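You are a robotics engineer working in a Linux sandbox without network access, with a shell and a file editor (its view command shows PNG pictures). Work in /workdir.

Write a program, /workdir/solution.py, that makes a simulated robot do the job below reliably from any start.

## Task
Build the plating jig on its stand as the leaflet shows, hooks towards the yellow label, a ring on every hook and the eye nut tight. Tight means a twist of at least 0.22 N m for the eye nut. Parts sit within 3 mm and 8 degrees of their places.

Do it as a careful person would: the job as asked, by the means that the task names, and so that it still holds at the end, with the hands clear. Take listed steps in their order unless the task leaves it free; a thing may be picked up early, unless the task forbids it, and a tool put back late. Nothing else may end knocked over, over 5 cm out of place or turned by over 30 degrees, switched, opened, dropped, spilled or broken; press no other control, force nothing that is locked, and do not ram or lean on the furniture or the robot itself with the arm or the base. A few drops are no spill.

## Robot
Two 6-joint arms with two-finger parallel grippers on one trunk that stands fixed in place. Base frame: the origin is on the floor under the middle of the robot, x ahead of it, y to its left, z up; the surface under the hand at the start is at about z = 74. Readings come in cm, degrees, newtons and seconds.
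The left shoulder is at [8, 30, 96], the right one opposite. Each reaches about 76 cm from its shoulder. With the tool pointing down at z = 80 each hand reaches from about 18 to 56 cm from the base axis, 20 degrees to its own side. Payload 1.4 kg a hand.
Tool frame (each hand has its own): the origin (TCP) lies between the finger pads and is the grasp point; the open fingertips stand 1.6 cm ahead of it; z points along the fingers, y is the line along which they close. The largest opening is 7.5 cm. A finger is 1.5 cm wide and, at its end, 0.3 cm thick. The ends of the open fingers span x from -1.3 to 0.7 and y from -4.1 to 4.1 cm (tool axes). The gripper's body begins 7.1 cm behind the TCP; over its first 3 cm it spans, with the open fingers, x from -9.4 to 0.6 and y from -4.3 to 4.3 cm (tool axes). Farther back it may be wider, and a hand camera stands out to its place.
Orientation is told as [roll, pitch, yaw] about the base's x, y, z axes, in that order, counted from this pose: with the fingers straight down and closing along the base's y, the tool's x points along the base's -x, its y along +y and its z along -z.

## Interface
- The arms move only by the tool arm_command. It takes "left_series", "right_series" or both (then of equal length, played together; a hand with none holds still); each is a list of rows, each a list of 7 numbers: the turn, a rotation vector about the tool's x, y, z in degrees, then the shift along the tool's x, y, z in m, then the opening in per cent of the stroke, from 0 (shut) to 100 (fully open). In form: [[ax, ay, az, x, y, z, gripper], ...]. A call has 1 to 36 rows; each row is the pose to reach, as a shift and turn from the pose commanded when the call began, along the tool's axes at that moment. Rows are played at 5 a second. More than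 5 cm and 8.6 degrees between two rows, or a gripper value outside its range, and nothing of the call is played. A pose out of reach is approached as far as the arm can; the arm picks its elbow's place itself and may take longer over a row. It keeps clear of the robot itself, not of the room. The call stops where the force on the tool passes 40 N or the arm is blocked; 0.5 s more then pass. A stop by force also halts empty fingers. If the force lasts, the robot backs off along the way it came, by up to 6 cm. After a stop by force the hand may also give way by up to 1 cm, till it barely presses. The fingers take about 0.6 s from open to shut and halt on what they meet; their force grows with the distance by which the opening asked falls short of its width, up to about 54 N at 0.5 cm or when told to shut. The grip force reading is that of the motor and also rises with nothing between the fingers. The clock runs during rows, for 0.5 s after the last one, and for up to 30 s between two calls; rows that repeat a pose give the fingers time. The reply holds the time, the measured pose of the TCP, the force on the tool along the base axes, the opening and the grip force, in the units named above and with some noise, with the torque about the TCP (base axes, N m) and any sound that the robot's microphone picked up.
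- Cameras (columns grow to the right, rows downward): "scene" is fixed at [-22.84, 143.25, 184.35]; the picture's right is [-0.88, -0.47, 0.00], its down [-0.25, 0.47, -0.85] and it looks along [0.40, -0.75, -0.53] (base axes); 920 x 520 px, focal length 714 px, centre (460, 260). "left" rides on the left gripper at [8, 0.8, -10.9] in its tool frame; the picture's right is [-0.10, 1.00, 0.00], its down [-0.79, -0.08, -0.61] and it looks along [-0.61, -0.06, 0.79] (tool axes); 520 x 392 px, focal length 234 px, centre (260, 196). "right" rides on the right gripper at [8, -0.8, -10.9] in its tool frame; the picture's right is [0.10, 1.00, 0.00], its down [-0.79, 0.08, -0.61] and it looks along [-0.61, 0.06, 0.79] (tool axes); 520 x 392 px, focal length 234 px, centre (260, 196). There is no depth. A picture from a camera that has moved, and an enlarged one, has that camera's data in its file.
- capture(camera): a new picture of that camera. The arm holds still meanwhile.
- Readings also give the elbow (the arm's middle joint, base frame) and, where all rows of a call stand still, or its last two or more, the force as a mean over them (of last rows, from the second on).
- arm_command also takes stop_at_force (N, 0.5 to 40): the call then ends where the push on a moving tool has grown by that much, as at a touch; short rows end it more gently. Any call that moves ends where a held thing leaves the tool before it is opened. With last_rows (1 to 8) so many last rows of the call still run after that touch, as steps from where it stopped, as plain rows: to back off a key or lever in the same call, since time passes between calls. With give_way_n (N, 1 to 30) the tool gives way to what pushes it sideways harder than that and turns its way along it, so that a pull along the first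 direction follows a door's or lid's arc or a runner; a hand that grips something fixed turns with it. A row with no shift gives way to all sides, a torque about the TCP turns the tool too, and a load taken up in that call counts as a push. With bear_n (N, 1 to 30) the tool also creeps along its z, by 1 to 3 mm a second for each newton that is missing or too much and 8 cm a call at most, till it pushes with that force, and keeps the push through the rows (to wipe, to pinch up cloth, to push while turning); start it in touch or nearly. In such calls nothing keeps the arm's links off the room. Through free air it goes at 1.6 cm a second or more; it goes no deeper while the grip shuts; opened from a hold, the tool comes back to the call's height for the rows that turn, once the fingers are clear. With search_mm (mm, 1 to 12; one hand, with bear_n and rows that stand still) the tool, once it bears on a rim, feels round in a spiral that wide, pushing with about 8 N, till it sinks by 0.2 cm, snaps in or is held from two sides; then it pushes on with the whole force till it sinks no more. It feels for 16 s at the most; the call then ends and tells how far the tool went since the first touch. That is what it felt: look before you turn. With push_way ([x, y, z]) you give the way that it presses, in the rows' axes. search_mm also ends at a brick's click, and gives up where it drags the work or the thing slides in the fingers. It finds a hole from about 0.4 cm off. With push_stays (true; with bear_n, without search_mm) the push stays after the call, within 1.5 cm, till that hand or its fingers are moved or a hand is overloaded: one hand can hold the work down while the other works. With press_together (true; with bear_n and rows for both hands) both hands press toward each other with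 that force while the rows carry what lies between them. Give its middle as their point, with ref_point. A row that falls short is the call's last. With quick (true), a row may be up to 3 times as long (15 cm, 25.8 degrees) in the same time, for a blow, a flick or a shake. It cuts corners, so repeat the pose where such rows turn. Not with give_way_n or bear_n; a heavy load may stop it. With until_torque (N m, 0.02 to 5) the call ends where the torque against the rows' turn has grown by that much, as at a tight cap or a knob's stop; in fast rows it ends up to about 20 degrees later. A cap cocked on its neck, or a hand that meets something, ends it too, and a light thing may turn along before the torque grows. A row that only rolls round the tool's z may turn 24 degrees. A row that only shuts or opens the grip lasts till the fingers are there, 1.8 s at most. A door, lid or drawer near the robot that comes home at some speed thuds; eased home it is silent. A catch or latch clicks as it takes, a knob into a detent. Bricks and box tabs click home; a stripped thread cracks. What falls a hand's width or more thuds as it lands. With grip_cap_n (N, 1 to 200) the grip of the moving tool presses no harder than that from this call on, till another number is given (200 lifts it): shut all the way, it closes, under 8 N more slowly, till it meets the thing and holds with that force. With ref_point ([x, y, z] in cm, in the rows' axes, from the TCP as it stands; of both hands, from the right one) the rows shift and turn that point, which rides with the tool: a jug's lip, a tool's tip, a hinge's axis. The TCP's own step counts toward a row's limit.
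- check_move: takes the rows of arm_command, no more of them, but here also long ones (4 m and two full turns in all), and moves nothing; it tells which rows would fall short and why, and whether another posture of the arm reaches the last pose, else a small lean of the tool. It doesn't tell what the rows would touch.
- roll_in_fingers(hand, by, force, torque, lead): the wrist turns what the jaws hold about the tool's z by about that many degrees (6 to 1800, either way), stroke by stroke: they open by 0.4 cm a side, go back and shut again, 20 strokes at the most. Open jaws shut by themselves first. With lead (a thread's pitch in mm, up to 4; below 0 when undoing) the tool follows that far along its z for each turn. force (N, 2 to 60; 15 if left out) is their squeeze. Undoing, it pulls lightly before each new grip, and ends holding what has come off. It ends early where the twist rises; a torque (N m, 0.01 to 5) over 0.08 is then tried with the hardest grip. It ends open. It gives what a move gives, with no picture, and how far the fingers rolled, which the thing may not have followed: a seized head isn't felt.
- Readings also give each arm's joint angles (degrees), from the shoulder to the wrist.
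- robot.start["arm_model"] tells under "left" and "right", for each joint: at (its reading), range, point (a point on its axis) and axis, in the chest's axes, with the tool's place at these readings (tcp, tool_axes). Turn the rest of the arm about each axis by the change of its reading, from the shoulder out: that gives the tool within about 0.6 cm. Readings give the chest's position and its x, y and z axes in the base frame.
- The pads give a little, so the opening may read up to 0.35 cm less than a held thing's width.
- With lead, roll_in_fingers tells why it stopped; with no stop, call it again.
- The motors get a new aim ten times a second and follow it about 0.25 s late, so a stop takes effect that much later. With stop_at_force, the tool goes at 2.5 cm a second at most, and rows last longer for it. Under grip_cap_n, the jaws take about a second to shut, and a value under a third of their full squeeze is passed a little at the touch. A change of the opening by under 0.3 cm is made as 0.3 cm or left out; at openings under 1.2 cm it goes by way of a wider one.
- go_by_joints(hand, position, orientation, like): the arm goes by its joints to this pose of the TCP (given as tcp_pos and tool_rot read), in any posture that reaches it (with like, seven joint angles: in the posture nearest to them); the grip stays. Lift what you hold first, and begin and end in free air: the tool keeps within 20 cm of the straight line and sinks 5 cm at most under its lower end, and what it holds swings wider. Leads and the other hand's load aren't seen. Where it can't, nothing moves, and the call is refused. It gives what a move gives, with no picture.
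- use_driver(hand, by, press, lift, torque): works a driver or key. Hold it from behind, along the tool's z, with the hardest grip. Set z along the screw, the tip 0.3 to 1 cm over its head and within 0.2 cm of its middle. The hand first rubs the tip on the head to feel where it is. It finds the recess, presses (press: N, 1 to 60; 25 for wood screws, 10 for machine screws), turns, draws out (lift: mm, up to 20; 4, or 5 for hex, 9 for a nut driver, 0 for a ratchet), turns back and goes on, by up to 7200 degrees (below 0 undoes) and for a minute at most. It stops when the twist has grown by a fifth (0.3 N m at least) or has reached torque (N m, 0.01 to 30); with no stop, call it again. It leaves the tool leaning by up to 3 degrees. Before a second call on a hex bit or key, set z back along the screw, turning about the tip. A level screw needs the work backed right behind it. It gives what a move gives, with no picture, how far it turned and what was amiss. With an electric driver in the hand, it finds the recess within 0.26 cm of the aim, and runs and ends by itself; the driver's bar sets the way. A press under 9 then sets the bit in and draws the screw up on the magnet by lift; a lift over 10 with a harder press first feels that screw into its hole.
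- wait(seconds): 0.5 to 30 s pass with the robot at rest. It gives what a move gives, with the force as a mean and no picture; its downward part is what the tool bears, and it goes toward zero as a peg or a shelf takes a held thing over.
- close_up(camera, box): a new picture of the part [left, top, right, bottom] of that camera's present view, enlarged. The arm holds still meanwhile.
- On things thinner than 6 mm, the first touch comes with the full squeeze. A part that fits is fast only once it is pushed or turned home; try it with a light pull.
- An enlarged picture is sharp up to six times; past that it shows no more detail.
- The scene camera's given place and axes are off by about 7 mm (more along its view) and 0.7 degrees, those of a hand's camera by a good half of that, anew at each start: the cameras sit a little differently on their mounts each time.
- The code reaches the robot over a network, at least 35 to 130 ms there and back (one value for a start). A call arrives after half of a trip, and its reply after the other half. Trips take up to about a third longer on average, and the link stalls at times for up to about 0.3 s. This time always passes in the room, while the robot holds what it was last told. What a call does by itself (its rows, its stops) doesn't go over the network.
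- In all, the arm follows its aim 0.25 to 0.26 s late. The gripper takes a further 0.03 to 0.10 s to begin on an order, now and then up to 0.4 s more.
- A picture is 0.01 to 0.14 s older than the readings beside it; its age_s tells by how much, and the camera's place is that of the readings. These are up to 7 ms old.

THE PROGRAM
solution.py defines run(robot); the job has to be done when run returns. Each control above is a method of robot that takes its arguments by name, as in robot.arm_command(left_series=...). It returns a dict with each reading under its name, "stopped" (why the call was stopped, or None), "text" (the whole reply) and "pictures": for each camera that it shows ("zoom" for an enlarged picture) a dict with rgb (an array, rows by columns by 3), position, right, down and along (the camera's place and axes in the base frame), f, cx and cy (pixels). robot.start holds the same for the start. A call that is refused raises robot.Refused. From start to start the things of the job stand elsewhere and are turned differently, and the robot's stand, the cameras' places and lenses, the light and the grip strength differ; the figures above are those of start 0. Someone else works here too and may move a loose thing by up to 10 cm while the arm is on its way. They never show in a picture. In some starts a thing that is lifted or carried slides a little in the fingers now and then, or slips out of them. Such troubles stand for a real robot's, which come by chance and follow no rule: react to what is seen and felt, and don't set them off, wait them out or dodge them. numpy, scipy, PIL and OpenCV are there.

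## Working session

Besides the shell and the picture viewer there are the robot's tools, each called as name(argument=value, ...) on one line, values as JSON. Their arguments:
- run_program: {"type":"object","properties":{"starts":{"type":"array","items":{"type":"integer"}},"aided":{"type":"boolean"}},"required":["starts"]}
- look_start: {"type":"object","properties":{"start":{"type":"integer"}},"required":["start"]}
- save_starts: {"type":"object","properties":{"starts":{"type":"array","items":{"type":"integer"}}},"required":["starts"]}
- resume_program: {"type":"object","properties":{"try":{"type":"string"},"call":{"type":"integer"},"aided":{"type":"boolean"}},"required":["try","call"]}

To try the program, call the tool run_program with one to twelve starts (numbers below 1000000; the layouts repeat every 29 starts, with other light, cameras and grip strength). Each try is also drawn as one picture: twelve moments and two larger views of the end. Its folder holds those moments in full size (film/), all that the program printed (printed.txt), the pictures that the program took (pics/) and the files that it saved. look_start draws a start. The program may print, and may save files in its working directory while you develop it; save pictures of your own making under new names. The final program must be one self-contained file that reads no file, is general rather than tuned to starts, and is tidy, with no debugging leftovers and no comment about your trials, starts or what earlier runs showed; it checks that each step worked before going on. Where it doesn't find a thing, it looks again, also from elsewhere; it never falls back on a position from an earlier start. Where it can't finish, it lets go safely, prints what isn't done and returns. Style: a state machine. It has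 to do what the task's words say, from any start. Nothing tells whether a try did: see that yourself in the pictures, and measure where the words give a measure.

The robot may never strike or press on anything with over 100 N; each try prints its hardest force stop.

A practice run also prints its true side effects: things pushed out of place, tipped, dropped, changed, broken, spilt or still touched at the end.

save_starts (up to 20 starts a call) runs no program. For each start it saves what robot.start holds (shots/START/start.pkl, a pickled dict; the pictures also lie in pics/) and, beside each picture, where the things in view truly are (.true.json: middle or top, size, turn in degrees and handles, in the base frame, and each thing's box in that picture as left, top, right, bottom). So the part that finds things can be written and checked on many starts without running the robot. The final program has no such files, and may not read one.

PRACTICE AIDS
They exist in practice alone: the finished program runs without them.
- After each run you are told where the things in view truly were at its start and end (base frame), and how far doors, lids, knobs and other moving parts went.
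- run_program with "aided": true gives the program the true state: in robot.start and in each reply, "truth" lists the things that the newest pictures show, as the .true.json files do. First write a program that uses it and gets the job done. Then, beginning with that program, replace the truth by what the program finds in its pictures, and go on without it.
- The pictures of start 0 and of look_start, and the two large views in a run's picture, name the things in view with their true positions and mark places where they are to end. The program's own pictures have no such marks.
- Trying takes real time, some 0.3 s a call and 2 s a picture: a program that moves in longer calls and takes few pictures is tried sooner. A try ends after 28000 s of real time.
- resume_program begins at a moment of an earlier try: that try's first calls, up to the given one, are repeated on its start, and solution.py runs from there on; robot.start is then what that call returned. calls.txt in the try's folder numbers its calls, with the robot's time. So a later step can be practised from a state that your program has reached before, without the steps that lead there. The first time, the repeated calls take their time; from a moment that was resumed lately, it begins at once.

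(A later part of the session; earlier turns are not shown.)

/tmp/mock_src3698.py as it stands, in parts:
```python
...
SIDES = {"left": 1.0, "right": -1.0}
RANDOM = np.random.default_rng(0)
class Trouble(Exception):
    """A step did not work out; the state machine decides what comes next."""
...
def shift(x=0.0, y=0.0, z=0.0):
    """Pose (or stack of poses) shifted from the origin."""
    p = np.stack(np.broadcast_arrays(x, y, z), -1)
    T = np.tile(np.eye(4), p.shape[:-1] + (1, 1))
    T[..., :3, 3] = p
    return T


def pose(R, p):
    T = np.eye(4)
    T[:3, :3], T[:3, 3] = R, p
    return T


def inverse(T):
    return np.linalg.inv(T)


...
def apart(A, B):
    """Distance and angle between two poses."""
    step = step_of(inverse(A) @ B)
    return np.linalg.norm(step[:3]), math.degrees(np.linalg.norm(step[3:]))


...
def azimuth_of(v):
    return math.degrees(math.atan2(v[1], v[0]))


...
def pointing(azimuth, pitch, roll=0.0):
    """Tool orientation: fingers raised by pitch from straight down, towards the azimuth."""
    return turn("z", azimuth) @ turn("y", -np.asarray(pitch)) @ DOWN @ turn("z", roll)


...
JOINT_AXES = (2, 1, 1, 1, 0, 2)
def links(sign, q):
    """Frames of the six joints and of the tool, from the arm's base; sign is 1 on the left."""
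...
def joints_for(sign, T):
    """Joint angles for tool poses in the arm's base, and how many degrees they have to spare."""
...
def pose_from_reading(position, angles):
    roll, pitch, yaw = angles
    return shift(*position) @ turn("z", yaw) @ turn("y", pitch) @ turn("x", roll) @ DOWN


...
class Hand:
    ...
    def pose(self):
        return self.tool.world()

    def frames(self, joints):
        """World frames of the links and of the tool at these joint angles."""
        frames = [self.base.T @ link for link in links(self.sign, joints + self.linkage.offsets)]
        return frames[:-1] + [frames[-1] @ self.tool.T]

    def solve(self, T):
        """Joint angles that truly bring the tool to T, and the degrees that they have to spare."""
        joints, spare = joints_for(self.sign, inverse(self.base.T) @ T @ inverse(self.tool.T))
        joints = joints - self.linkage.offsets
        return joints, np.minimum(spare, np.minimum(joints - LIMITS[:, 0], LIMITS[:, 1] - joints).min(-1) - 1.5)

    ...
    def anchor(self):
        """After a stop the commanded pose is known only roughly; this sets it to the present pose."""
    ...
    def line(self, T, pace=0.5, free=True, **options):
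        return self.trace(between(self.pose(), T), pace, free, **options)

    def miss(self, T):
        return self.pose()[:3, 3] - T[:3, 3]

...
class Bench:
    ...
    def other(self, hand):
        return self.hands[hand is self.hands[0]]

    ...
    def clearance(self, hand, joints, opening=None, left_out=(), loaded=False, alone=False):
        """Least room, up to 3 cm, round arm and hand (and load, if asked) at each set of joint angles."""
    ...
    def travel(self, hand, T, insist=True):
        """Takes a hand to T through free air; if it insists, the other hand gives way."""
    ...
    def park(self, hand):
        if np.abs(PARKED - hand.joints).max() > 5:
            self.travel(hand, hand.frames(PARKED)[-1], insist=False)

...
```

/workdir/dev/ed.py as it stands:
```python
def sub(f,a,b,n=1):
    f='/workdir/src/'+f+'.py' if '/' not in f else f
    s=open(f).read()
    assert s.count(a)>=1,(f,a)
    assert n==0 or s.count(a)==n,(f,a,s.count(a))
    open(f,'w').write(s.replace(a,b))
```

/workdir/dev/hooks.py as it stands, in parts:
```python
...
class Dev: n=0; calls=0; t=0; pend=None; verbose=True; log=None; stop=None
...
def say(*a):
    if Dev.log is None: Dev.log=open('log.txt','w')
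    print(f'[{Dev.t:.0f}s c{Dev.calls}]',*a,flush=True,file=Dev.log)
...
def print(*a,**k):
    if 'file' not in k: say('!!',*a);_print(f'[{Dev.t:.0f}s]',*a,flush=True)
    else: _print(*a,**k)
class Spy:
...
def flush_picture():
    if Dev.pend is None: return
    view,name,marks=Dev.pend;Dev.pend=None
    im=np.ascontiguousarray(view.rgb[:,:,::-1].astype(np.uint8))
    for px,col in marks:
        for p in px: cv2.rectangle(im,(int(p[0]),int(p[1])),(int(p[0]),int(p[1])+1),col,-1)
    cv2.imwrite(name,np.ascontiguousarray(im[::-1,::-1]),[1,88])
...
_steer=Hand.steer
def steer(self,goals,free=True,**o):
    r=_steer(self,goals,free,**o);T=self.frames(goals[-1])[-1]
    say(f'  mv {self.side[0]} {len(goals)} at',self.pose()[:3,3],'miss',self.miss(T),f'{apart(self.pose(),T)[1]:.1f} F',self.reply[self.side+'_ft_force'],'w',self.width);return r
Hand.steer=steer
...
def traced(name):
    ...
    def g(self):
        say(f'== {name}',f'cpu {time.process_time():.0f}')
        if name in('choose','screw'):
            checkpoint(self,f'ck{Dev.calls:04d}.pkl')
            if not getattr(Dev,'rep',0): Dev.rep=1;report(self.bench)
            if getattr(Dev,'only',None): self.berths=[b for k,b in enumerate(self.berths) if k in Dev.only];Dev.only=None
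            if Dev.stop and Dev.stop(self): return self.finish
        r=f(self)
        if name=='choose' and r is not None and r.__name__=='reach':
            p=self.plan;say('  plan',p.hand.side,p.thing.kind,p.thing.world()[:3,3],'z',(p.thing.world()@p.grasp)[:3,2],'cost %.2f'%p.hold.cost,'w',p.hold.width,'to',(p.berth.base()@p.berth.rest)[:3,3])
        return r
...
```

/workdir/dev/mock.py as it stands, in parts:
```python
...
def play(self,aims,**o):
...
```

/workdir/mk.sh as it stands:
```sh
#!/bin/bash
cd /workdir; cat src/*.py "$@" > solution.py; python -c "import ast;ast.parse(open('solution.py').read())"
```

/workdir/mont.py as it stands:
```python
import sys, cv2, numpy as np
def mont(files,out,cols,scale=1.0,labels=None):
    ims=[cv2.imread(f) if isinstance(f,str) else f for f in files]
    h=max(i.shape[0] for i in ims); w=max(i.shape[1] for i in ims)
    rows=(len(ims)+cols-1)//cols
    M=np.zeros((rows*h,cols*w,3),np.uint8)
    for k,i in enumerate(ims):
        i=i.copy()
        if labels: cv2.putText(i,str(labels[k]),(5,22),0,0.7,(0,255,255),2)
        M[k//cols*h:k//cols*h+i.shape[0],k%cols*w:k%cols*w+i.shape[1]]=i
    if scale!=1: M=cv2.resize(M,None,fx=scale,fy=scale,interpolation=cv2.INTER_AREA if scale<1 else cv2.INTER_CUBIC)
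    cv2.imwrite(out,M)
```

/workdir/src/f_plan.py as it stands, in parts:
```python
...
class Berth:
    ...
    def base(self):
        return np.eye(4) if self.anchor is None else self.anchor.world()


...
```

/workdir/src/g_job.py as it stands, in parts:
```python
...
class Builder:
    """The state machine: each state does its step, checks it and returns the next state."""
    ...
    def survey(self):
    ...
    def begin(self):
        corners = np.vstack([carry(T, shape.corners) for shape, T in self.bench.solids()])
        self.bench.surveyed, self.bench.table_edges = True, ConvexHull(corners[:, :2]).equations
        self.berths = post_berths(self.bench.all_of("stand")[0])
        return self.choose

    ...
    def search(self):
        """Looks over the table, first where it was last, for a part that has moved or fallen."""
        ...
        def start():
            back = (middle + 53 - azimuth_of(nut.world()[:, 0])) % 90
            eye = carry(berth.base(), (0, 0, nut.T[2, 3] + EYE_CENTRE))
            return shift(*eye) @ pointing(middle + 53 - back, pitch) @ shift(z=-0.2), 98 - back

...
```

```bash
cd /workdir; awk '/== choose/{f=1} f' runs/017_start20/log.txt | grep -v "cpu\|c[0-9]*\] \(tube\|bar\|stand\|nut\|washer\|rack\|leaflet\)" | sed -n '1,200p' | awk '/ p[0-9]+ /{if($7!="ok")print; next} 1' | head -70 | cut -c1-130
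```

```text
[35s c46] left [-0.11  0.37  0.14 -0.21  1.44 -3.22] [ 6.1  30.03 95.91  0.11 -0.93  0.05] lag [ 0.15  0.42 -0.18 -0.01  0.03  0.1
[35s c46] right [-0.27  0.27 -0.61 -0.13  1.26 -1.52] [  6.55 -29.98  96.43  -0.16   0.3   -0.12] lag [-0.13 -0.    0.01 -0.21  0.
[35s c46]   plan left tube [41.38  4.62 77.  ] z [ 0.4  -0.75 -0.53] cost 0.00 w 2.8 to [60.22 14.03 78.41]
[40s c47]   mv l 18 at [39.25  8.44 80.56] miss [-0.17  0.15 -0.54] 1.0 F [0.7, 0.5, 1.3] w 4.81
[42s c49]   mv l 5 at [40.57  6.06 80.12] miss [ 0.26 -0.16  0.33] 0.5 F [-2.1, 1.7, 2.1] w 4.81
[44s c51]   mv l 5 at [40.98  5.02 79.12] miss [ 0.06 -0.07  0.13] 0.5 F [-2.1, 1.5, 2.0] w 4.81
[46s c52]   grip (0, 4) 2.7 54.6
[48s c53]   mv l 6 at [40.7   4.98 81.5 ] miss [-0.33  0.05 -0.64] 0.8 F [-1.1, 0.8, -2.5] w 2.7
[54s c55]   mv l 25 at [ 59.31  13.74 107.07] miss [-0.32 -0.19  0.17] 0.5 F [-6.0, 2.3, -2.0] w 2.7
[58s c58]   mv r 12 at [ 49.68  -5.47 107.19] miss [-0.01 -0.17  0.  ] 0.6 F [-4.3, -2.8, -2.6] w 7.51
[60s c60]   mv l 6 at [ 59.64  14.38 105.55] miss [ 0.05 -0.17 -0.11] 0.4 F [3.7, -1.3, 2.4] w 2.7
[63s c63]   mv l 9 at [ 59.7   14.67 104.21] miss [ 0.13  0.   -0.3 ] 0.2 F [4.2, -1.9, 0.6] w 2.7
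[66s c64]   mv l 9 at [ 59.68  14.72 101.98] miss [ 0.12  0.05 -0.32] 0.4 F [3.6, -1.6, 1.3] w 2.7
[67s c65]   mv l 5 at [ 59.62  14.69 100.54] miss [0.06 0.03 0.17] 0.3 F [2.9, -0.8, 1.9] w 2.7
[70s c66]   mv l 8 at [59.6  14.81 95.68] miss [0.03 0.14 0.23] 0.3 F [0.5, -0.4, 0.3] w 2.7
[72s c67]   mv l 8 at [59.59 14.81 90.79] miss [0.02 0.14 0.27] 0.4 F [0.5, 0.4, 2.5] w 2.7
[74s c68]   mv l 8 at [59.65 14.78 85.79] miss [0.09 0.1  0.19] 0.4 F [0.2, 0.7, 2.2] w 2.7
[77s c69]   mv l 8 at [59.64 14.79 80.96] miss [0.08 0.1  0.29] 0.3 F [0.0, 1.4, 1.4] w 2.7
[78s c70]   grip (3.8, 3) 3.78 0.1
[81s c71]   mv l 8 at [56.06 15.01 82.09] miss [-0.18  0.25 -0.98] 1.1 F [4.1, -0.3, -2.2] w 3.78
[81s c72]   plan left bar [38.34 41.37 73.99] z [ 0.75  0.15 -0.64] cost 0.20 w 2.8 to [60.22 14.67 81.44]
[84s c73]   mv l 13 at [33.2  40.35 78.46] miss [-0.14 -0.05 -0.01] 0.3 F [2.9, -0.1, -2.8] w 4.78
[86s c75]   mv l 6 at [35.63 41.12 76.8 ] miss [0.44 0.17 0.09] 0.6 F [-1.4, -0.2, 2.7] w 4.78
[88s c77]   mv l 6 at [37.03 41.48 76.4 ] miss [0.81 0.34 0.68] 2.2 F [-3.0, 0.1, 4.6] w 4.78
[91s c78]   mv l 9 at [36.54 41.26 75.88] miss [0.31 0.13 0.15] 0.6 F [-1.9, 0.6, 1.4] w 4.78
[94s c79]   mv l 9 at [36.37 41.09 75.84] miss [ 0.14 -0.03  0.11] 0.2 F [-1.7, 1.5, 3.2] w 4.78
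[95s c80]   grip (0, 4) 2.73 54.3
[98s c81]   mv l 8 at [35.35 40.85 77.95] miss [-1.   -0.36 -0.85] 2.4 F [-0.1, -0.8, -4.6] w 2.73
[104s c83]   mv l 25 at [ 57.28  15.02 102.42] miss [-0.85  0.36 -1.09] 2.7 F [-5.7, 3.3, -3.7] w 2.73
[109s c87]   mv l 16 at [ 57.32  14.75 100.27] miss [-0.29  0.03 -1.86] 2.9 F [5.8, -2.2, 0.1] w 2.73
[111s c88]   mv l 9 at [ 57.43  14.8  100.75] miss [-0.17  0.09 -1.32] 2.2 F [5.5, -2.3, -0.9] w 2.73
[114s c89]   mv l 9 at [ 57.45  14.73 101.05] miss [-0.15  0.03 -1.02] 1.7 F [6.2, -2.8, 0.0] w 2.73
[116s c90]   mv l 9 at [ 57.49  14.83 101.41] miss [-0.11  0.12 -0.66] 1.2 F [5.1, -2.8, 0.2] w 2.73
[118s c93]   mv l 5 at [ 57.39  14.74 101.79] miss [-0.15 -0.17 -0.39] 0.5 F [4.6, -2.3, -1.2] w 2.73
[121s c94]   mv l 9 at [ 57.44  14.73 101.94] miss [-0.09 -0.13 -0.2 ] 0.3 F [5.1, -1.8, 0.1] w 2.73
[124s c95]   mv l 9 at [ 57.52  14.78 102.04] miss [-0.01 -0.08 -0.1 ] 0.2 F [4.5, -2.3, -0.3] w 2.73
[125s c98]   mv l 3 at [ 57.58  15.03 102.14] miss [ 0.02  0.08 -0.03] 0.2 F [5.9, -1.3, 0.1] w 2.73
[128s c101]   mv l 8 at [ 57.54  15.17 101.03] miss [-0.05  0.06  0.13] 0.2 F [1.5, -0.1, -0.7] w 2.73
[131s c102]   mv l 9 at [57.58 15.17 99.57] miss [-0.02  0.05  0.88] 1.1 F [0.6, 0.0, 0.4] w 2.73
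[131s c102] !! thread: the bar does not go down the post
[133s c103]   mv l 9 at [ 57.37  15.15 103.19] miss [-0.22  0.04 -0.3 ] 0.4 F [-2.8, 1.9, -4.8] w 2.73
[134s c104]   mv l 2 at [ 57.4   15.15 103.33] miss [-0.2   0.03 -0.1 ] 0.2 F [-4.0, 2.5, -4.1] w 2.73
[137s c108]   mv l 6 at [ 57.56  15.17 102.26] miss [-0.07  0.03  0.1 ] 0.3 F [0.7, 0.2, 0.1] w 2.73
[140s c111]   mv l 8 at [ 57.59  15.16 101.35] miss [-0.03 -0.01  0.49] 0.7 F [0.8, -0.6, 0.5] w 2.73
[142s c112]   mv l 9 at [57.47 15.22 99.59] miss [-0.15  0.05  0.93] 0.8 F [-0.4, 0.0, 0.1] w 2.73
[142s c112] !! thread: the bar does not go down the post
[145s c113]   mv l 9 at [ 57.4   15.19 102.87] miss [-0.22  0.03 -0.59] 0.5 F [-4.0, 1.6, -3.3] w 2.73
[146s c114]   mv l 2 at [ 57.43  15.18 103.03] miss [-0.2   0.02 -0.4 ] 0.3 F [-3.9, 2.3, -4.5] w 2.73
[148s c118]   mv l 6 at [ 57.65  15.25 102.35] miss [0.03 0.12 0.2 ] 0.2 F [5.1, -1.1, -0.1] w 2.73
[151s c119]   mv l 9 at [ 57.65  15.33 102.78] miss [0.02 0.2  0.65] 0.9 F [0.6, -0.6, -0.2] w 2.73
[154s c120]   mv l 9 at [ 57.61  15.32 102.61] miss [-0.02  0.2   0.49] 0.6 F [-1.1, -0.5, 0.0] w 2.73
[156s c121]   mv l 9 at [ 57.6   15.13 102.53] miss [-0.03  0.01  0.41] 0.4 F [0.4, -1.3, 1.4] w 2.73
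[158s c124]   mv l 4 at [ 57.44  14.87 102.33] miss [-0.15 -0.3   0.21] 0.6 F [0.0, -1.1, 0.0] w 2.73
[161s c125]   mv l 9 at [ 57.52  14.89 101.52] miss [-0.07 -0.28 -0.6 ] 0.8 F [5.3, -2.5, -0.9] w 2.73
[163s c126]   mv l 9 at [ 57.6   15.03 101.79] miss [ 0.01 -0.14 -0.33] 0.5 F [4.0, -3.0, -0.1] w 2.73
[166s c129]   mv l 9 at [ 57.6   15.28 100.54] miss [ 0.02  0.08 -0.33] 0.4 F [6.0, -3.3, -0.9] w 2.73
[169s c130]   mv l 8 at [57.58 15.27 99.45] miss [-0.01  0.07  0.79] 0.6 F [-2.5, -0.5, 5.6] w 2.73
[169s c130] !! thread: the bar does not go down the post
[171s c131]   mv l 8 at [ 57.43  15.13 102.97] miss [-0.16 -0.07 -0.49] 0.6 F [0.2, 1.3, -4.7] w 2.73
[172s c132]   mv l 2 at [ 57.4   15.14 102.91] miss [-0.2  -0.07 -0.51] 0.7 F [-3.1, 2.5, -3.4] w 2.73
[175s c136]   mv l 5 at [ 57.52  15.09 102.08] miss [-0.06 -0.09 -0.06] 0.6 F [1.6, -0.5, 0.4] w 2.73
[177s c137]   mv l 9 at [ 57.64  15.19 102.53] miss [0.05 0.01 0.4 ] 0.3 F [4.0, -2.9, 0.5] w 2.73
[180s c140]   mv l 9 at [ 57.6   15.18 100.9 ] miss [ 0.01 -0.02  0.03] 0.5 F [1.2, -1.6, 0.8] w 2.73
[182s c141]   mv l 8 at [57.57 15.24 99.55] miss [-0.02  0.04  0.9 ] 0.9 F [-1.2, -0.8, 1.7] w 2.73
[182s c141] !! thread: the bar does not go down the post
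[185s c142]   mv l 9 at [ 57.56  15.34 102.96] miss [-0.03  0.14 -0.5 ] 0.5 F [-4.1, 1.3, -3.6] w 2.73
[186s c143]   mv l 2 at [ 57.5   15.35 103.06] miss [-0.09  0.17 -0.36] 0.6 F [-4.2, 2.9, -4.3] w 2.73
[189s c147]   mv l 6 at [ 57.6   15.26 102.25] miss [0.02 0.12 0.12] 0.4 F [4.1, -1.4, -0.3] w 2.73
[192s c148]   mv l 9 at [ 57.51  15.3  101.85] miss [-0.08  0.15 -0.27] 0.4 F [0.5, -0.9, -0.5] w 2.73
[194s c149]   mv l 9 at [ 57.61  15.35 102.26] miss [0.02 0.2  0.15] 0.6 F [-0.6, -1.0, 0.1] w 2.73
```

```bash
cd /workdir; sed -n '47,56p' runs/017_start20/calls.txt | cut -c1-400; ls runs/017_start20/pics | head -4; grep -n "" runs/017_start5/log.txt | awk '/== (screw|wind)/{f=1} f' | grep "!!\|STOP\|>>\|NO" | cut -c1-170 | cut -d: -f2- | head -50
```

```text
47 40.1 s arm_command
48 40.2 s close_up
49 42.0 s arm_command
50 42.1 s close_up
51 44.1 s arm_command
52 45.7 s arm_command
53 47.7 s arm_command
54 47.8 s close_up
55 54.4 s arm_command
56 54.5 s close_up
000_left.json
000_left.png
000_right.json
000_right.png
[132s c106]   p63 l f506 stand NO q0.00 n9 s0 [0. 0. 0. 0. 0. 0.]
[144s c108] !! nut [-0.   -0.   25.23  0.34 -0.75 44.14] seat 24.700000000000003 deg 96.67564416128783 miss [ 0.2  -0.24  0.34]
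[153s c110] !!   turned 97.1367672386447 w 3.35 [-0.05, -0.03, -0.06] [0.24, -0.16, 0.11] None
[160s c113]   p64 l f522 stand NO q1.00 n11 s1 [ 0.22  0.37  0.    0.02 -0.01  0.11]
[162s c114] !! nut [  0.     0.01  25.11   0.68  -0.2  -52.48] seat 24.700000000000003 deg 90.04520982014816 miss [ 0.1   0.09 -0.13]
[170s c116] !!   turned 90.62755122388185 w 0.68 [0.01, 0.03, -0.03] [0.28, 0.09, 0.09] None
[176s c119]   p65 l f535 stand NO q1.00 n11 s1 [ 0.26  0.31  0.01 -0.01 -0.03  0.1 ]
[178s c120] !! nut [  -0.02    0.     25.05    1.49    0.12 -144.32] seat 24.700000000000003 deg 88.21407057282653 miss [-0.14 -0.02 -0.43]
[186s c122] !!   turned 88.06090919592489 w 3.38 [0.04, 0.1, 0.07] [0.25, -0.15, 0.08] None
[194s c126] !! nut [ -0.03   0.01  25.02  -0.51  -1.1  130.62] seat 24.700000000000003 deg 93.26061226350704 miss [ 0.03 -0.13 -0.01]
[204s c128] !!   turned 94.39364542699577 w 0.68 [-0.16, -0.11, -0.09] [0.22, 0.12, 0.1] None
[210s c131]   p67 l f535 stand NO q1.00 n13 s0 [ 0.19  0.1   0.02 -0.04 -0.05  0.07]
[212s c132] !! nut [-0.03 -0.01 24.95  0.29 -1.28 35.34] seat 24.700000000000003 deg 87.9946836144808 miss [ 0.03  0.1  -0.36]
[220s c134] !!   turned 88.35541161226215 w 3.38 [-0.06, 0.02, 0.07] [0.12, -0.07, 0.09] None
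[228s c138] !! nut [ -0.03  -0.    24.9    1.09  -0.58 -49.65] seat 24.700000000000003 deg 93.10823985358442 miss [-0.03  0.    0.31]
[238s c140] !!   turned 93.71423783836954 w 0.68 [-0.04, 0.01, -0.07] [0.08, -0.07, 0.06] None
[246s c144] !! nut [  -0.03   -0.01   24.86    1.94    0.31 -145.02] seat 24.700000000000003 deg 88.01662717081064 miss [ 0.03  0.   -0.15]
[254s c146] !!   turned 87.95075434374526 w 3.38 [0.01, 0.1, 0.01] [0.21, -0.11, 0.13] None
[262s c150] !! nut [ -0.03  -0.01  24.84  -0.75  -1.53 130.41] seat 24.700000000000003 deg 93.56249714307863 miss [-0.08 -0.08  0.02]
[272s c152] !!   turned 93.5645466131059 w 0.68 [-0.15, -0.11, -0.08] [0.02, -0.05, 0.09] None
[280s c156] !! nut [-0.04 -0.02 24.8   0.21 -1.62 34.55] seat 24.700000000000003 deg 87.95092442238598 miss [-0.07 -0.04  0.03]
[288s c158] !!   turned 88.24516631158178 w 3.38 [0.12, 0.05, 0.09] [0.09, -0.14, 0.09] None
[296s c162] !! nut [ -0.04  -0.01  24.77   1.3   -0.73 -49.85] seat 24.700000000000003 deg 93.64525821168962 miss [0.03 0.05 0.23]
[305s c164] !!   turned 93.92221495167028 w 0.68 [-0.06, 0.16, -0.07] [0.02, -0.04, 0.13] None
[313s c168] !! nut [  -0.05   -0.01   24.47    2.24    0.73 -142.91] seat 24.700000000000003 deg 90.83124565540885 miss [-0.04 -0.02 -0.03]
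[322s c170] !!   turned 90.78065433305477 w 3.38 [-0.1, -0.09, -0.1] [0.16, 0.02, 0.09] None
[330s c174] !! nut [ -0.04  -0.02  24.45  -0.85  -1.99 125.69] seat 24.700000000000003 deg 89.48091652211758 miss [ 0.02  0.15 -0.21]
[338s c176] !!   turned 89.62190744896667 w 0.68 [-0.11, -0.4, 0.07] [0.12, 0.03, 0.08] None
[345s c180] !! nut [-0.05 -0.02 24.39  0.45 -1.98 35.27] seat 24.700000000000003 deg 89.3238395957712 miss [-0.03  0.01 -0.4 ]
[353s c182] !!   turned 89.71755712620109 w 3.38 [0.0, 0.14, 0.05] [0.23, -0.23, 0.07] None
[361s c186] !! nut [ -0.05  -0.02  24.47   1.83  -1.03 -51.8 ] seat 24.700000000000003 deg 92.23018153138574 miss [ 0.01  0.13 -0.11]
[367s c188] STOPPED stopped in row 8 (left hand): the torque grew by the amount asked; the commanded pose is now the measured one
[367s c188] !!   turned 21.98050330535851 w 0.68 [-0.11, -0.09, -0.14] [0.2, -0.04, 0.04] stopped in row 8 (left hand): the torque grew by the amount asked; the comma
[370s c192]   p77 l f512 nut NO q0.78 n76 s24 [ 0.13 -0.19  0.05 -0.62 -0.11  2.26]
[370s c192] !! wind: the nut does not show on the stud
[420s c219] !! nut [  0.    -0.    24.24  -0.15  -0.04 -98.65] seat 24.700000000000003 deg 44.65132031295548 miss [ 0.12 -0.52  1.54]
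[426s c221] STOPPED stopped in row 16 (left hand): the held thing left the tool; the commanded pose is now the measured one
[426s c221] !!   turned 44.51802118830186 w 0.0 [-0.21, 0.08, -0.11] [0.03, -0.03, -0.02] stopped in row 16 (left hand): the held thing left the tool; the commanded p
[439s c226] !! nut [ -0.01  -0.01  24.66  -0.46   2.44 169.76] seat 24.700000000000003 deg 43.14342068042855 miss [ 0.31 -0.1   1.43]
[445s c228] STOPPED stopped in row 15 (left hand): the held thing left the tool; the commanded pose is now the measured one
[445s c228] !!   turned 41.4500539263006 w 0.0 [0.07, 0.21, 0.17] [-0.01, 0.07, -0.06] stopped in row 15 (left hand): the held thing left the tool; the commanded pose
[458s c233] !! not done: []
```

```bash
cd /workdir; python -c "
from mont import mont
mont(['runs/017_start5/o%03d.jpg'%k for k in (56,57,58,59,60,61,62,63,72,73,76,77)],'v/m.png',4,0.8)
"; grep -A62 "== screw" runs/017_start13/log.txt | grep -v "cpu" | cut -c1-150 | head -36
```

```text
[142s c83]   mv l 20 at [ 54.83   5.75 104.53] miss [-0.34  0.01  0.63] 0.5 F [-5.7, 4.8, -3.7] w 0.67
[142s c84]   p35 l f626 stand ok q1.00 n19 s0 [ 0.03 -0.15  0.02 -0.07 -0.07 -0.04]
[142s c84]   p35 l f626 nut ok q0.95 n103 s2 [ 0.2   0.28  0.32  4.3  -3.21  3.49]
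[142s c85]   p36 r f1168 stand ok q0.96 n46 s0 [ 0.02  0.02 -0.03 -0.01  0.01 -0.04]
[142s c85]   p36 r f1168 nut ok q0.65 n102 s2 [ 0.05 -0.05 -0.12  0.45  0.38 -0.98]
[149s c86]   mv l 30 at [ 54.81   5.78 104.29] miss [-0.29  0.12  0.41] 0.9 F [-7.4, 2.0, -4.2] w 0.67
[149s c87]   p37 l f619 stand ok q0.81 n26 s3 [-0.28 -0.36 -0.01 -0.11  0.13 -0.14]
[149s c87]   p37 l f619 nut ok q0.93 n107 s1 [-0.03  0.04  0.01 -0.    0.34  0.35]
[151s c88]   mv r 6 at [ 40.62  -7.34 106.95] miss [ 0.02 -0.03  0.24] 0.2 F [3.4, 0.6, 2.4] w 3.77
[151s c89]   p38 r f1159 stand ok q0.91 n44 s2 [ 0.31  0.12  0.42  0.09 -0.41  0.  ]
[151s c89]   p38 r f1159 nut ok q0.60 n105 s2 [-0.08 -0.14 -0.13  0.1  -0.03  0.25]
[153s c90]   >> heard: thud
[153s c90]   grip (5.4, 3) 5.36 0.1
[157s c91]   mv l 17 at [ 54.83   5.24 105.04] miss [-0.18 -0.12  1.03] 1.4 F [-2.6, 4.7, -1.9] w 5.36
[157s c92]   p39 l f469 stand ok q1.00 n23 s0 [-0.05  0.06 -0.05  0.04  0.08  0.01]
[157s c92]   p39 l f469 nut NO q0.00 n189 s0 [ 0.  0. -0.  0.  0.  0.]
[157s c92] !! wind: the nut does not show on the stud
[157s c92]   plan left nut [ 55.03   5.61 100.28] z [ 0.36 -0.76 -0.54] cost 0.00 w 0.7 to [55.03  5.61 98.7 ]
[161s c93]   mv l 18 at [ 53.81   9.04 105.84] miss [ 0.27  0.24 -0.24] 0.7 F [-1.6, -0.4, -0.4] w 2.67
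[161s c94]   p40 l f721 nut NO q0.01 n128 s0 [-0.    0.   -0.03 -0.    0.01  0.04]
[164s c95]   mv l 8 at [ 42.09  14.04 112.96] miss [ 0.17 -0.18 -0.47] 0.8 F [4.2, -0.5, 3.0] w 2.67
[164s c96]   p41 l f1159 nut NO q0.03 n149 s1 [ 0.13  0.12  0.23 -0.1  -0.01 -6.01]
[164s c97]   p42 l f1168 nut NO q0.02 n149 s1 [ 0.12  0.12  0.22 -0.12  0.02 -3.3 ]
[168s c98]   mv l 14 at [ 17.79  38.02 103.77] miss [-0.28 -0.2  -0.06] 0.4 F [0.7, 0.7, 2.2] w 2.67
[170s c99]   mv r 8 at [45.39 -5.97 95.32] miss [0.14 0.09 0.39] 0.9 F [-3.7, -4.2, -1.0] w 3.77
[170s c100]   p43 r f234 stand ok q0.78 n139 s3 [-0.18 -0.24 -0.24 -0.46  0.02  0.18]
[170s c100]   p43 r f234 bar NO q0.93 n28 s0 [-0.16 -0.32 -0.01  0.02 -0.01 -0.1 ]
[170s c100]   p43 r f234 bar NO q0.97 n34 s0 [-0.18 -0.22 -0.05 -0.11  0.05 -0.16]
[170s c100]   p43 r f234 bar NO q0.93 n29 s2 [-0.54 -0.64 -0.08 -0.08  0.08 -0.06]
[170s c100]   p43 r f234 tube NO q1.00 n14 s0 [-0.46 -0.01  0.01 -0.01  0.02 -2.61]
[170s c100]   p43 r f234 tube NO q0.00 n0 s0 [0. 0. 0. 0. 0. 0.]
[170s c100]   p43 r f234 tube NO q0.81 n16 s1 [-0.55 -0.19 -0.03 -0.02  0.01  1.54]
[170s c101]   p44 r f1168 nut NO q0.19 n70 s1 [ 0.63  0.47 -0.03  0.02  0.02 -4.02]
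[170s c102]   p45 r f1168 nut NO q0.30 n53 s0 [ 0.36  0.24  0.09  0.05 -0.03  7.19]
[170s c103]   p46 r f1168 nut NO q0.29 n49 s0 [ 0.22 -0.11 -0.03 -0.01  0.05  7.99]
[170s c104]   p47 r f1168 nut NO q0.29 n139 s8 [-1.59 -2.63 -0.06 -0.09  0.14 19.71]
```

View /workdir/v/m.png

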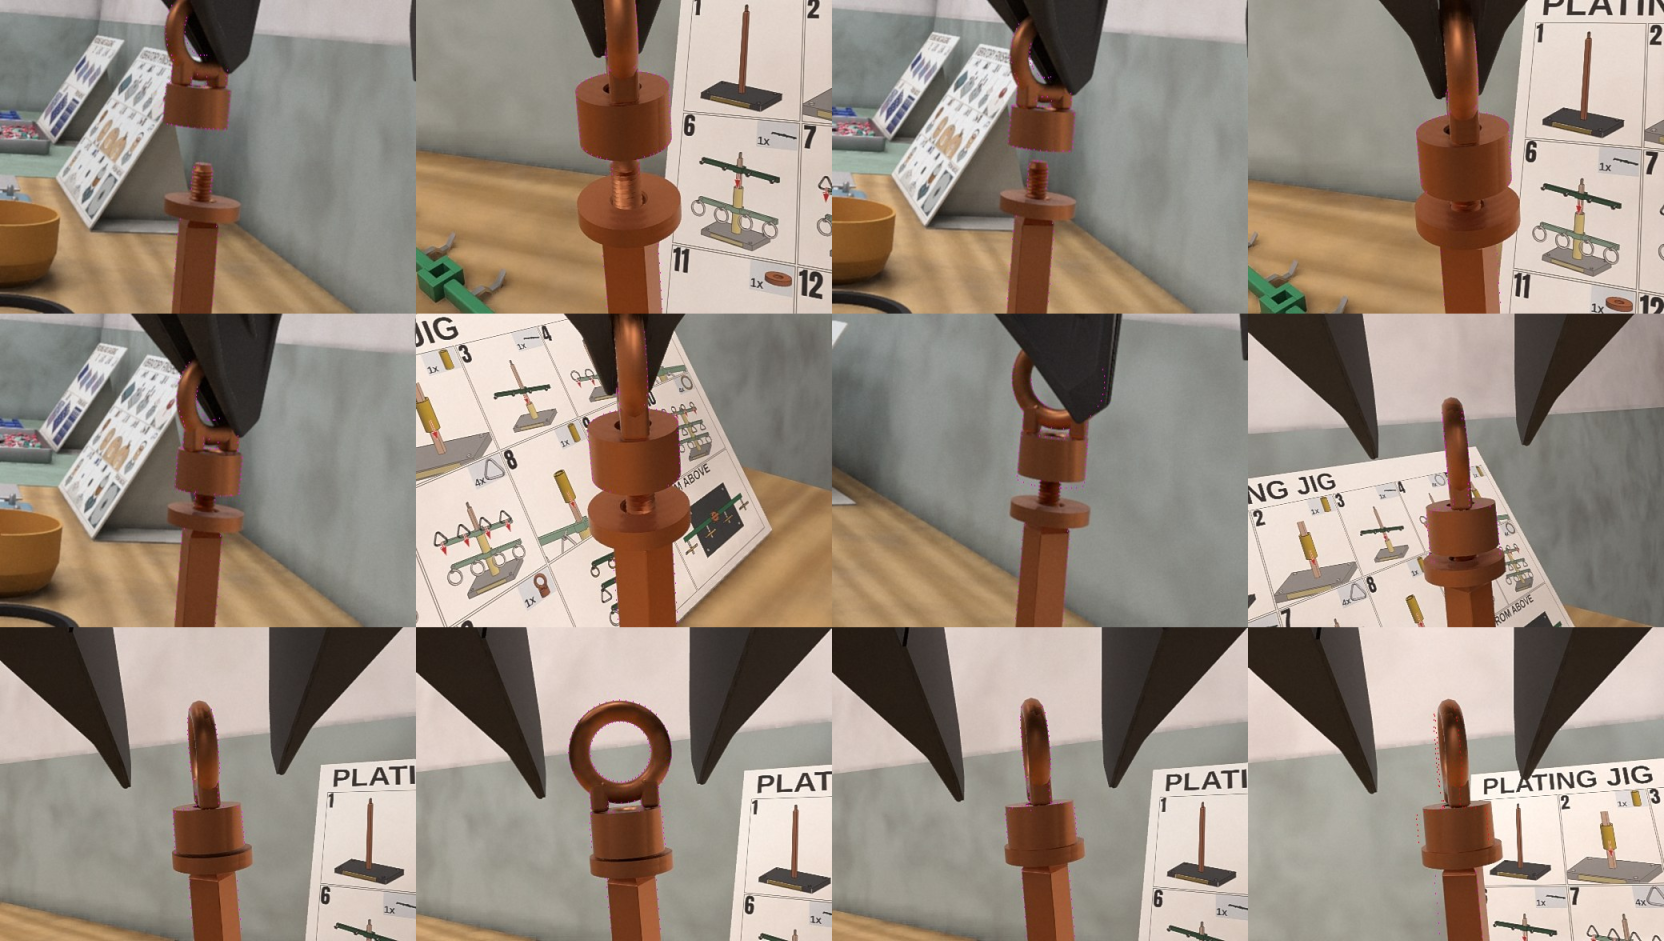

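```bash
cd /workdir; for r in $(ls runs | cut -d_ -f1 | sort -u); do d=$(ls -d runs/${r}_* | head -1); echo "$d: $(ls $d | grep -v 'png\|jpg\|film\|pics\|calls\|solution\|printed' | tr '\n' ' ')"; done; cat dev/x2.py | cut -c1-220; cat dev/base.py | head -30 | cut -c1-200
```

```text
runs/002_start1: 
runs/004_start9: 
runs/005_start3: 
runs/006_start3: log.pkl 
runs/007_start3: 
runs/008_start3: log.pkl 
runs/009_start3: log.pkl 
runs/010_start24: 
runs/011_start24: 
runs/012_start24: 
runs/013_start24: l.pkl 
runs/014_start24: l.pkl 
runs/015_start24: 
runs/016_start0: ck0029.pkl log.txt 
runs/017_start0: ck0028.pkl log.txt 
def run(robot):
    robot=Spy(robot);b=Bench(robot);h=b.hands[1]
    h.line(shift(0,0,12)@h.pose(),1);h.line(shift(55,-32,103)@pointing(0,55),1)
    q0=h.aim.copy();L=[]
    def go(tag,aims):
        h.play(np.array([q0+a for a in aims]));L.append((tag,h.aim-q0,h.reading-q0,Dev.t,h.reply['right_ft_force']))
    S=np.array([1,1,-1,1,1,1.])
    go('r',[S*1.5,S*3]);go('r',[S*2,S*0,S*-1,S*-2,S*-3])
    for a in np.arange(-3,1.1,.2): go('up',[S*a])
    for k in range(3): go('hold',[S*1.0]*4)
    for a in np.arange(1,-2.1,-.2): go('down',[S*a])
    for a in (2,-2,0,1.5,-1,2,2.3,2.6,2.7): go('jump',[S*a]);go('hold',[S*a]*2)
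    for rep in range(3):
      for amp in (1.6,2.5):
        go('r',[S*2.5*(-1)**rep]*2);go('dither',[S*amp*(1-k/8)*(-1)**k for k in range(9)])
    pickle.dump(L,open('l.pkl','wb'))
import math, pickle, time
import numpy as np, cv2
from scipy.spatial.transform import Rotation as Rot
DOWN=np.diag([-1.,1.,-1.])
def unit(v):
    v=np.asarray(v,float); return v/np.linalg.norm(v)
def rotv(v): return Rot.from_rotvec(np.asarray(v,float)).as_matrix()
def logr(R): return Rot.from_matrix(R).as_rotvec()
def rpy(r): return Rot.from_euler('xyz',r,degrees=True).as_matrix()@DOWN
def pose(R,p):
    T=np.eye(4);T[:3,:3]=R;T[:3,3]=p;return T
def inv(T): return pose(T[:3,:3].T,-T[:3,:3].T@T[:3,3])
def tool(az,pitch,roll=0):
    return rotv([0,0,math.radians(az)])@rotv([0,-math.radians(pitch),0])@DOWN@rotv([0,0,math.radians(roll)])
LOG=[]
class Arm:
    def __init__(s,robot,side):
        s.r=robot;s.side=side;s.grip=100;s.take(robot.start);s.cmd=s.T.copy()
    def take(s,r):
        s.last=r
        s.T=pose(rpy(r[s.side+'_tool_rot']),r[s.side+'_tcp_pos']);s.q=np.array(r[s.side+'_joint angles'])
    def rows(s,T,step=3.,ang=6.,hold=0):
        D=inv(s.cmd)@T; w=logr(D[:3,:3])
        n=max(1,int(math.ceil(max(np.linalg.norm(D[:3,3])/step,np.degrees(np.linalg.norm(w))/ang))))
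        rows=[list(np.degrees(w)*k/n)+list(D[:3,3]*k/n/100)+[s.grip] for k in range(1,n+1)]
        return [[float(x) for x in r] for r in rows+[rows[-1]]*hold]
    def go(s,T,step=3.,ang=6.,hold=0,**kw):
        r=s.r.arm_command(**{s.side+'_series':s.rows(T,step,ang,hold)},**kw)
        s.cmd=T.copy();s.take(r)
        LOG.append(dict(side=s.side,cmd=T.copy(),r={k:v for k,v in r.items() if k!='pictures'}))
```

```bash
cd /workdir; cat > /tmp/k1.py <<'E'
import sys;sys.path.insert(0,'/workdir/dev')
from mock import *
np.set_printoptions(precision=3)
rows=[]
def jac(sign,q):
    L=links(sign,q);p=L[-1][:3,3];s=(-sign,1,1,1,sign,sign)
    return np.array([np.r_[np.cross(T[:3,a],p-T[:3,3])/100,T[:3,a]]*k for T,a,k in zip(L,JOINT_AXES,s)])
for f in glob.glob('runs/00[689]_start*/log.pkl'):
    L=pickle.load(open(f,'rb'))
    for e in L:
        if 'cmd' not in e: continue
        r=e['r'];sd=e['side'];sg=SIDES[sd];O=shift(6,30*sg,96)
        if r.get('stopped') or 'out of reach' in r['text']: continue
        aim=joints_for(sg,inverse(O)@e['cmd'])[0];q=joints_for(sg,inverse(O)@pose_from_reading(r[sd+'_tcp_pos'],r[sd+'_tool_rot']))[0]
        tau=jac(sg,q)@np.r_[r[sd+'_ft_force'],r[sd+'_wrist_torque']]
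        if np.abs(aim-q).max()<6: rows.append(np.r_[aim-q,tau,q])
A=np.array(rows);print(A.shape)
for j in range(6):
    X=np.c_[A[:,j],np.ones(len(A))];c,res,*_=np.linalg.lstsq(X,A[:,6+j],rcond=None)
    print(j+1,'tau per deg',c,'rms',np.std(A[:,6+j]-X@c),'sd err',A[:,j].std())
E
OMP_NUM_THREADS=1 python /tmp/k1.py
```

```text
(196, 18)
1 tau per deg [-0.513 -0.019] rms 0.24524095506241608 sd err 0.3461653536756012
2 tau per deg [-0.128 -0.011] rms 0.4420847972241448 sd err 0.8691977099951771
3 tau per deg [-0.604  0.002] rms 0.5513590422068783 sd err 0.9876964782912366
4 tau per deg [0.062 0.001] rms 0.4407096467127864 sd err 1.5165220468386953
5 tau per deg [ 0.088 -0.011] rms 0.12238224965530362 sd err 0.6738743156255884
6 tau per deg [-0.043 -0.006] rms 0.06733654158274295 sd err 0.6825320340640165
```

```bash
cd /workdir; python - <<'E'
import sys;sys.path.insert(0,'/workdir/dev')
from ed import sub
sub('/workdir/dev/hooks.py',"""    r=_steer(self,goals,free,**o);T=self.frames(goals[-1])[-1]
""","""    before=self.joints.copy();r=_steer(self,goals,free,**o);T=self.frames(goals[-1])[-1]
    pickle.dump(dict(side=self.side,call=Dev.calls,state=getattr(Dev,'state',''),ran=r,free=free,goals=np.array(goals),before=before,aim=self.aim.copy(),reading=self.reading.copy(),joints=self.joints.copy(),heading=self.heading.copy(),lag=self.lag.copy(),
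        load=self.load and (self.load.kind,self.load.T),ft=self.reply[self.side+'_ft_force']+self.reply[self.side+'_wrist_torque']),open('moves.pkl','ab'))
""")
sub('/workdir/dev/hooks.py',"""        say(f'== {name}',f'cpu {time.process_time():.0f}')
""","""        say(f'== {name}',f'cpu {time.process_time():.0f}');Dev.state=name
""")
E
cat > dev/x6.py <<'E'
def wander(be,h,n):
    Dev.state='wander';be.park(be.other(h));done=0
    while done<n:
        p=RANDOM.uniform([30,-5,80],[62,50,108])*[1,h.sign,1]
        T=shift(*p)@pointing(azimuth_of(p-h.origin[:3,3])+RANDOM.uniform(-45,45),RANDOM.uniform(10,65))
        S=[T,shift(*RANDOM.normal(size=3)*1.2)@T]
        S.append(shift(z=RANDOM.choice([-2.5,2.5]))@S[-1])
        q,sp=h.solve(np.array(S))
        if sp.min()<8 or be.clearance(h,q,loaded=True).min()<2.9: continue
        try: be.travel(h,T)
        except Trouble: continue
        for U in S[1:]: h.line(U,0.3)
        done+=1
_bring=Builder.bring
def bring(self):
    if not getattr(self.plan.thing,'wandered',0): self.plan.thing.wandered=1;wander(self.bench,self.plan.hand,7)
    return _bring(self)
Builder.bring=bring
def lower(self,rise,pace):
    hand,berth=self.plan.hand,self.plan.berth
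    T=berth.base()@shift(z=rise)@self.goal@inverse(self.plan.thing.T)
    hand.line(T,pace,free=False)
    for k in range(4):
        if hand.miss(T)[2]<0.55: return
        if Dev.variant:
            z=hand.pose()[2,3]
            hand.play([hand.aim]*2,bear_n=6,search_mm=4,push_way=(-hand.pose()[2,:3]).tolist());say(hand.reply['text'][-700:]);say('sank',z-hand.pose()[2,3],hand.miss(T),apart(hand.pose(),T))
            hand.adrift=True;hand.anchor();say('anchored',hand.miss(T))
            if hand.miss(T)[2]>0.3: hand.line(T,pace,free=False)
        else:
            g=hand.solve(T)[0];old=hand.lag.copy();hand.lag[:,0]+=(k+1)*np.clip(g-hand.joints,-1.5,1.5)
            a=np.arange(12)*np.pi/3
            hand.steer(hand.solve(shift(0.2*np.cos(a),0.2*np.sin(a))@T)[0].tolist() and np.vstack([hand.solve(shift(0.2*np.cos(a),0.2*np.sin(a))@T)[0],g]),free=False)
            hand.lag=old
    raise Trouble('stuck')
Builder.lower=lower
def run(robot):
    import re
    s=int(re.search(r'start(\d+)',os.getcwd()).group(1));Dev.variant=s%2
    try:
        robot=Spy(robot);b=Builder(robot);b.survey();b.begin();b.berths=b.berths[:2]
        for h in b.bench.hands[::-1]: wander(b.bench,h,8)
        Dev.stop=lambda b:b.berths[1].thing is not None
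        b.troubles=9;b.run(b.choose)
    finally: flush_picture()
E
./mk.sh dev/hooks.py dev/x6.py
```

```text
(no output)
```

run_program(starts=[0,15,20,23])

```text
start 0: the program did not end by itself; ended at 32127 s after 8563 calls; force stops 0; side effects: none; picture: runs/018_start0/film.png
truly, at the start (base frame, cm): spacer tube middle [46.6, 21.9, 77.0], turned 49.0 degrees; hook bar middle [36.0, 34.7, 74.8], turned -101.0 degrees; large ring middle [46.4, -13.7, 77.4], turned -90.0 degrees; large ring middle [50.2, -13.7, 77.4], turned -90.0 degrees; large ring middle [54.4, -13.7, 77.4], turned -90.0 degrees; large ring middle [59.0, -13.7, 77.4], turned -90.0 degrees; spacer tube middle [66.3, -5.4, 77.0], turned -152.0 degrees; hook bar middle [50.9, 41.0, 74.8], turned 101.0 degrees; triangle ring middle [46.2, -21.5, 77.1], turned -90.0 degrees; triangle ring middle [50.4, -21.5, 77.1], turned -90.0 degrees; triangle ring middle [54.6, -21.5, 77.1], turned -90.0 degrees; triangle ring middle [58.8, -21.5, 77.1], turned -90.0 degrees; spacer tube middle [41.3, -6.6, 77.0], turned 170.0 degrees; hook bar middle [71.5, 35.9, 74.8], turned -39.0 degrees; small ring middle [46.0, -29.3, 76.7], turned -90.0 degrees; small ring middle [50.2, -29.3, 76.7], turned -90.0 degrees
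truly, at the end (base frame, cm): spacer tube middle [46.6, 21.9, 77.0], turned 49.0 degrees; hook bar middle [36.2, 37.1, 74.8], turned -95.0 degrees; large ring middle [46.4, -13.7, 77.4], turned -90.0 degrees; large ring middle [50.2, -13.7, 77.4], turned -90.0 degrees; large ring middle [54.4, -13.7, 77.4], turned -90.0 degrees; large ring middle [59.0, -13.7, 77.4], turned -90.0 degrees; spacer tube middle [66.3, -5.4, 77.0], turned -152.0 degrees; hook bar middle [50.9, 41.0, 74.8], turned 101.0 degrees; triangle ring middle [46.2, -21.5, 77.1], turned -90.0 degrees; triangle ring middle [50.4, -21.5, 77.1], turned -90.0 degrees; triangle ring middle [54.6, -21.5, 77.1], turned -90.0 degrees; triangle ring middle [58.8, -21.5, 77.1], turned -90.0 degrees; spacer tube middle [59.5, 8.4, 78.6], turned -100.0 degrees; hook bar middle [71.5, 35.9, 74.8], turned -39.0 degrees; small ring middle [46.0, -29.3, 76.7], turned -90.0 degrees; small ring middle [50.2, -29.3, 76.7], turned -90.0 degrees

start 15: the program ran to its end; ended at 433 s after 221 calls; force stops 0; side effects: none; picture: runs/018_start15/film.png
truly, at the start (base frame, cm): spacer tube middle [35.3, 34.0, 77.0], turned -108.0 degrees; hook bar middle [25.4, 46.2, 74.8], turned 87.0 degrees; large ring middle [36.4, 1.3, 77.4], turned -90.0 degrees; large ring middle [40.2, 1.3, 77.4], turned -90.0 degrees; large ring middle [44.4, 1.3, 77.4], turned -90.0 degrees; large ring middle [49.0, 1.3, 77.4], turned -90.0 degrees; spacer tube middle [23.1, 25.3, 77.0], turned -18.0 degrees; hook bar middle [45.9, 57.3, 74.8], turned -79.0 degrees; triangle ring middle [36.2, -6.5, 77.1], turned -90.0 degrees; triangle ring middle [40.4, -6.5, 77.1], turned -90.0 degrees; triangle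 ring middle [44.6, -6.5, 77.1], turned -90.0 degrees; triangle ring middle [48.8, -6.5, 77.1], turned -90.0 degrees; spacer tube middle [41.5, 35.7, 77.0], turned 107.0 degrees; hook bar middle [60.5, 44.7, 74.8], turned 110.0 degrees; small ring middle [36.0, -14.3, 76.7], turned -90.0 degrees; small ring middle [40.2, -14.3, 76.7], turned -90.0 degrees
truly, at the end (base frame, cm): spacer tube middle [49.5, 23.4, 78.6], turned -170.0 degrees; hook bar middle [25.4, 46.2, 74.8], turned 87.0 degrees; large ring middle [36.4, 1.3, 77.4], turned -90.0 degrees; large ring middle [40.2, 1.3, 77.4], turned -90.0 degrees; large ring middle [44.4, 1.3, 77.4], turned -90.0 degrees; large ring middle [49.0, 1.3, 77.4], turned -90.0 degrees; spacer tube middle [23.1, 25.3, 77.0], turned -18.0 degrees; hook bar middle [48.4, 23.5, 82.4], turned -89.0 degrees; triangle ring middle [36.2, -6.5, 77.1], turned -90.0 degrees; triangle ring middle [40.4, -6.5, 77.1], turned -90.0 degrees; triangle ring middle [44.6, -6.5, 77.1], turned -90.0 degrees; triangle ring middle [48.8, -6.5, 77.1], turned -90.0 degrees; spacer tube middle [41.5, 35.7, 77.0], turned 107.0 degrees; hook bar middle [60.5, 44.7, 74.8], turned 110.0 degrees; small ring middle [36.0, -14.3, 76.7], turned -90.0 degrees; small ring middle [40.2, -14.3, 76.7], turned -90.0 degrees
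[434s] not done: ['large ring', 'large ring', 'large ring', 'large ring']

start 20: the program ran to its end; ended at 441 s after 220 calls; force stops 0; side effects: none; picture: runs/018_start20/film.png
truly, at the start (base frame, cm): spacer tube middle [40.7, 4.0, 77.0], turned -80.0 degrees; hook bar middle [36.5, 40.0, 74.8], turned -79.0 degrees; large ring middle [46.4, -8.7, 77.4], turned -90.0 degrees; large ring middle [50.2, -8.7, 77.4], turned -90.0 degrees; large ring middle [54.4, -8.7, 77.4], turned -90.0 degrees; large ring middle [59.0, -8.7, 77.4], turned -90.0 degrees; spacer tube middle [46.9, 44.4, 77.0], turned 164.0 degrees; hook bar middle [59.5, 27.2, 74.8], turned 1.0 degrees; triangle ring middle [46.2, -16.5, 77.1], turned -90.0 degrees; triangle ring middle [50.4, -16.5, 77.1], turned -90.0 degrees; triangle ring middle [54.6, -16.5, 77.1], turned -90.0 degrees; triangle ring middle [58.8, -16.5, 77.1], turned -90.0 degrees; spacer tube middle [45.9, 2.2, 77.0], turned -1.0 degrees; hook bar middle [74.9, 47.5, 74.8], turned -65.0 degrees; small ring middle [46.0, -24.3, 76.7], turned -90.0 degrees; small ring middle [50.2, -24.3, 76.7], turned -90.0 degrees
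truly, at the end (base frame, cm): spacer tube middle [59.5, 13.4, 78.6], turned -17.0 degrees; hook bar middle [58.4, 13.5, 82.4], turned -91.0 degrees; large ring middle [46.4, -8.7, 77.4], turned -90.0 degrees; large ring middle [50.2, -8.7, 77.4], turned -90.0 degrees; large ring middle [54.4, -8.7, 77.4], turned -90.0 degrees; large ring middle [59.0, -8.7, 77.4], turned -90.0 degrees; spacer tube middle [46.9, 44.4, 77.0], turned 164.0 degrees; hook bar middle [59.5, 27.2, 74.8], turned 1.0 degrees; triangle ring middle [46.2, -16.5, 77.1], turned -90.0 degrees; triangle ring middle [50.4, -16.5, 77.1], turned -90.0 degrees; triangle ring middle [54.6, -16.5, 77.1], turned -90.0 degrees; triangle ring middle [58.8, -16.5, 77.1], turned -90.0 degrees; spacer tube middle [45.9, 2.2, 77.0], turned -1.0 degrees; hook bar middle [74.9, 47.5, 74.8], turned -65.0 degrees; small ring middle [46.0, -24.3, 76.7], turned -90.0 degrees; small ring middle [50.2, -24.3, 76.7], turned -90.0 degrees
[441s] not done: ['large ring', 'large ring', 'large ring', 'large ring']

start 23: the program ran to its end; ended at 359 s after 173 calls; force stops 0; side effects: none; picture: runs/018_start23/film.png
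truly, at the start (base frame, cm): spacer tube middle [38.8, -0.7, 77.0], turned -113.0 degrees; hook bar middle [32.8, 41.2, 74.8], turned -118.0 degrees; large ring middle [41.4, -13.7, 77.4], turned -90.0 degrees; large ring middle [45.2, -13.7, 77.4], turned -90.0 degrees; large ring middle [49.4, -13.7, 77.4], turned -90.0 degrees; large ring middle [54.0, -13.7, 77.4], turned -90.0 degrees; spacer tube middle [36.0, 8.7, 77.0], turned 92.0 degrees; hook bar middle [45.8, 38.4, 74.8], turned -92.0 degrees; triangle ring middle [41.2, -21.5, 77.1], turned -90.0 degrees; triangle ring middle [45.4, -21.5, 77.1], turned -90.0 degrees; triangle ring middle [49.6, -21.5, 77.1], turned -90.0 degrees; triangle ring middle [53.8, -21.5, 77.1], turned -90.0 degrees; spacer tube middle [60.1, 18.6, 77.0], turned 142.0 degrees; hook bar middle [75.6, 31.7, 74.8], turned -18.0 degrees; small ring middle [41.0, -29.3, 76.7], turned -90.0 degrees; small ring middle [45.2, -29.3, 76.7], turned -90.0 degrees
truly, at the end (base frame, cm): spacer tube middle [54.4, 8.5, 78.6], turned -32.0 degrees; hook bar middle [53.4, 8.4, 82.4], turned -90.0 degrees; large ring middle [41.4, -13.7, 77.4], turned -90.0 degrees; large ring middle [45.2, -13.7, 77.4], turned -90.0 degrees; large ring middle [49.4, -13.7, 77.4], turned -90.0 degrees; large ring middle [54.0, -13.7, 77.4], turned -90.0 degrees; hook bar middle [45.8, 38.4, 74.8], turned -92.0 degrees; triangle ring middle [41.2, -21.5, 77.1], turned -90.0 degrees; triangle ring middle [45.4, -21.5, 77.1], turned -90.0 degrees; triangle ring middle [49.6, -21.5, 77.1], turned -90.0 degrees; triangle ring middle [53.8, -21.5, 77.1], turned -90.0 degrees; spacer tube middle [60.1, 18.6, 77.0], turned 142.0 degrees; hook bar middle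 [75.6, 31.7, 74.8], turned -18.0 degrees; small ring middle [41.0, -29.3, 76.7], turned -90.0 degrees; small ring middle [45.2, -29.3, 76.7], turned -90.0 degrees; small ring middle [49.4, -29.3, 76.7], turned -90.0 degrees
[359s] not done: ['large ring', 'large ring', 'large ring', 'large ring']
```

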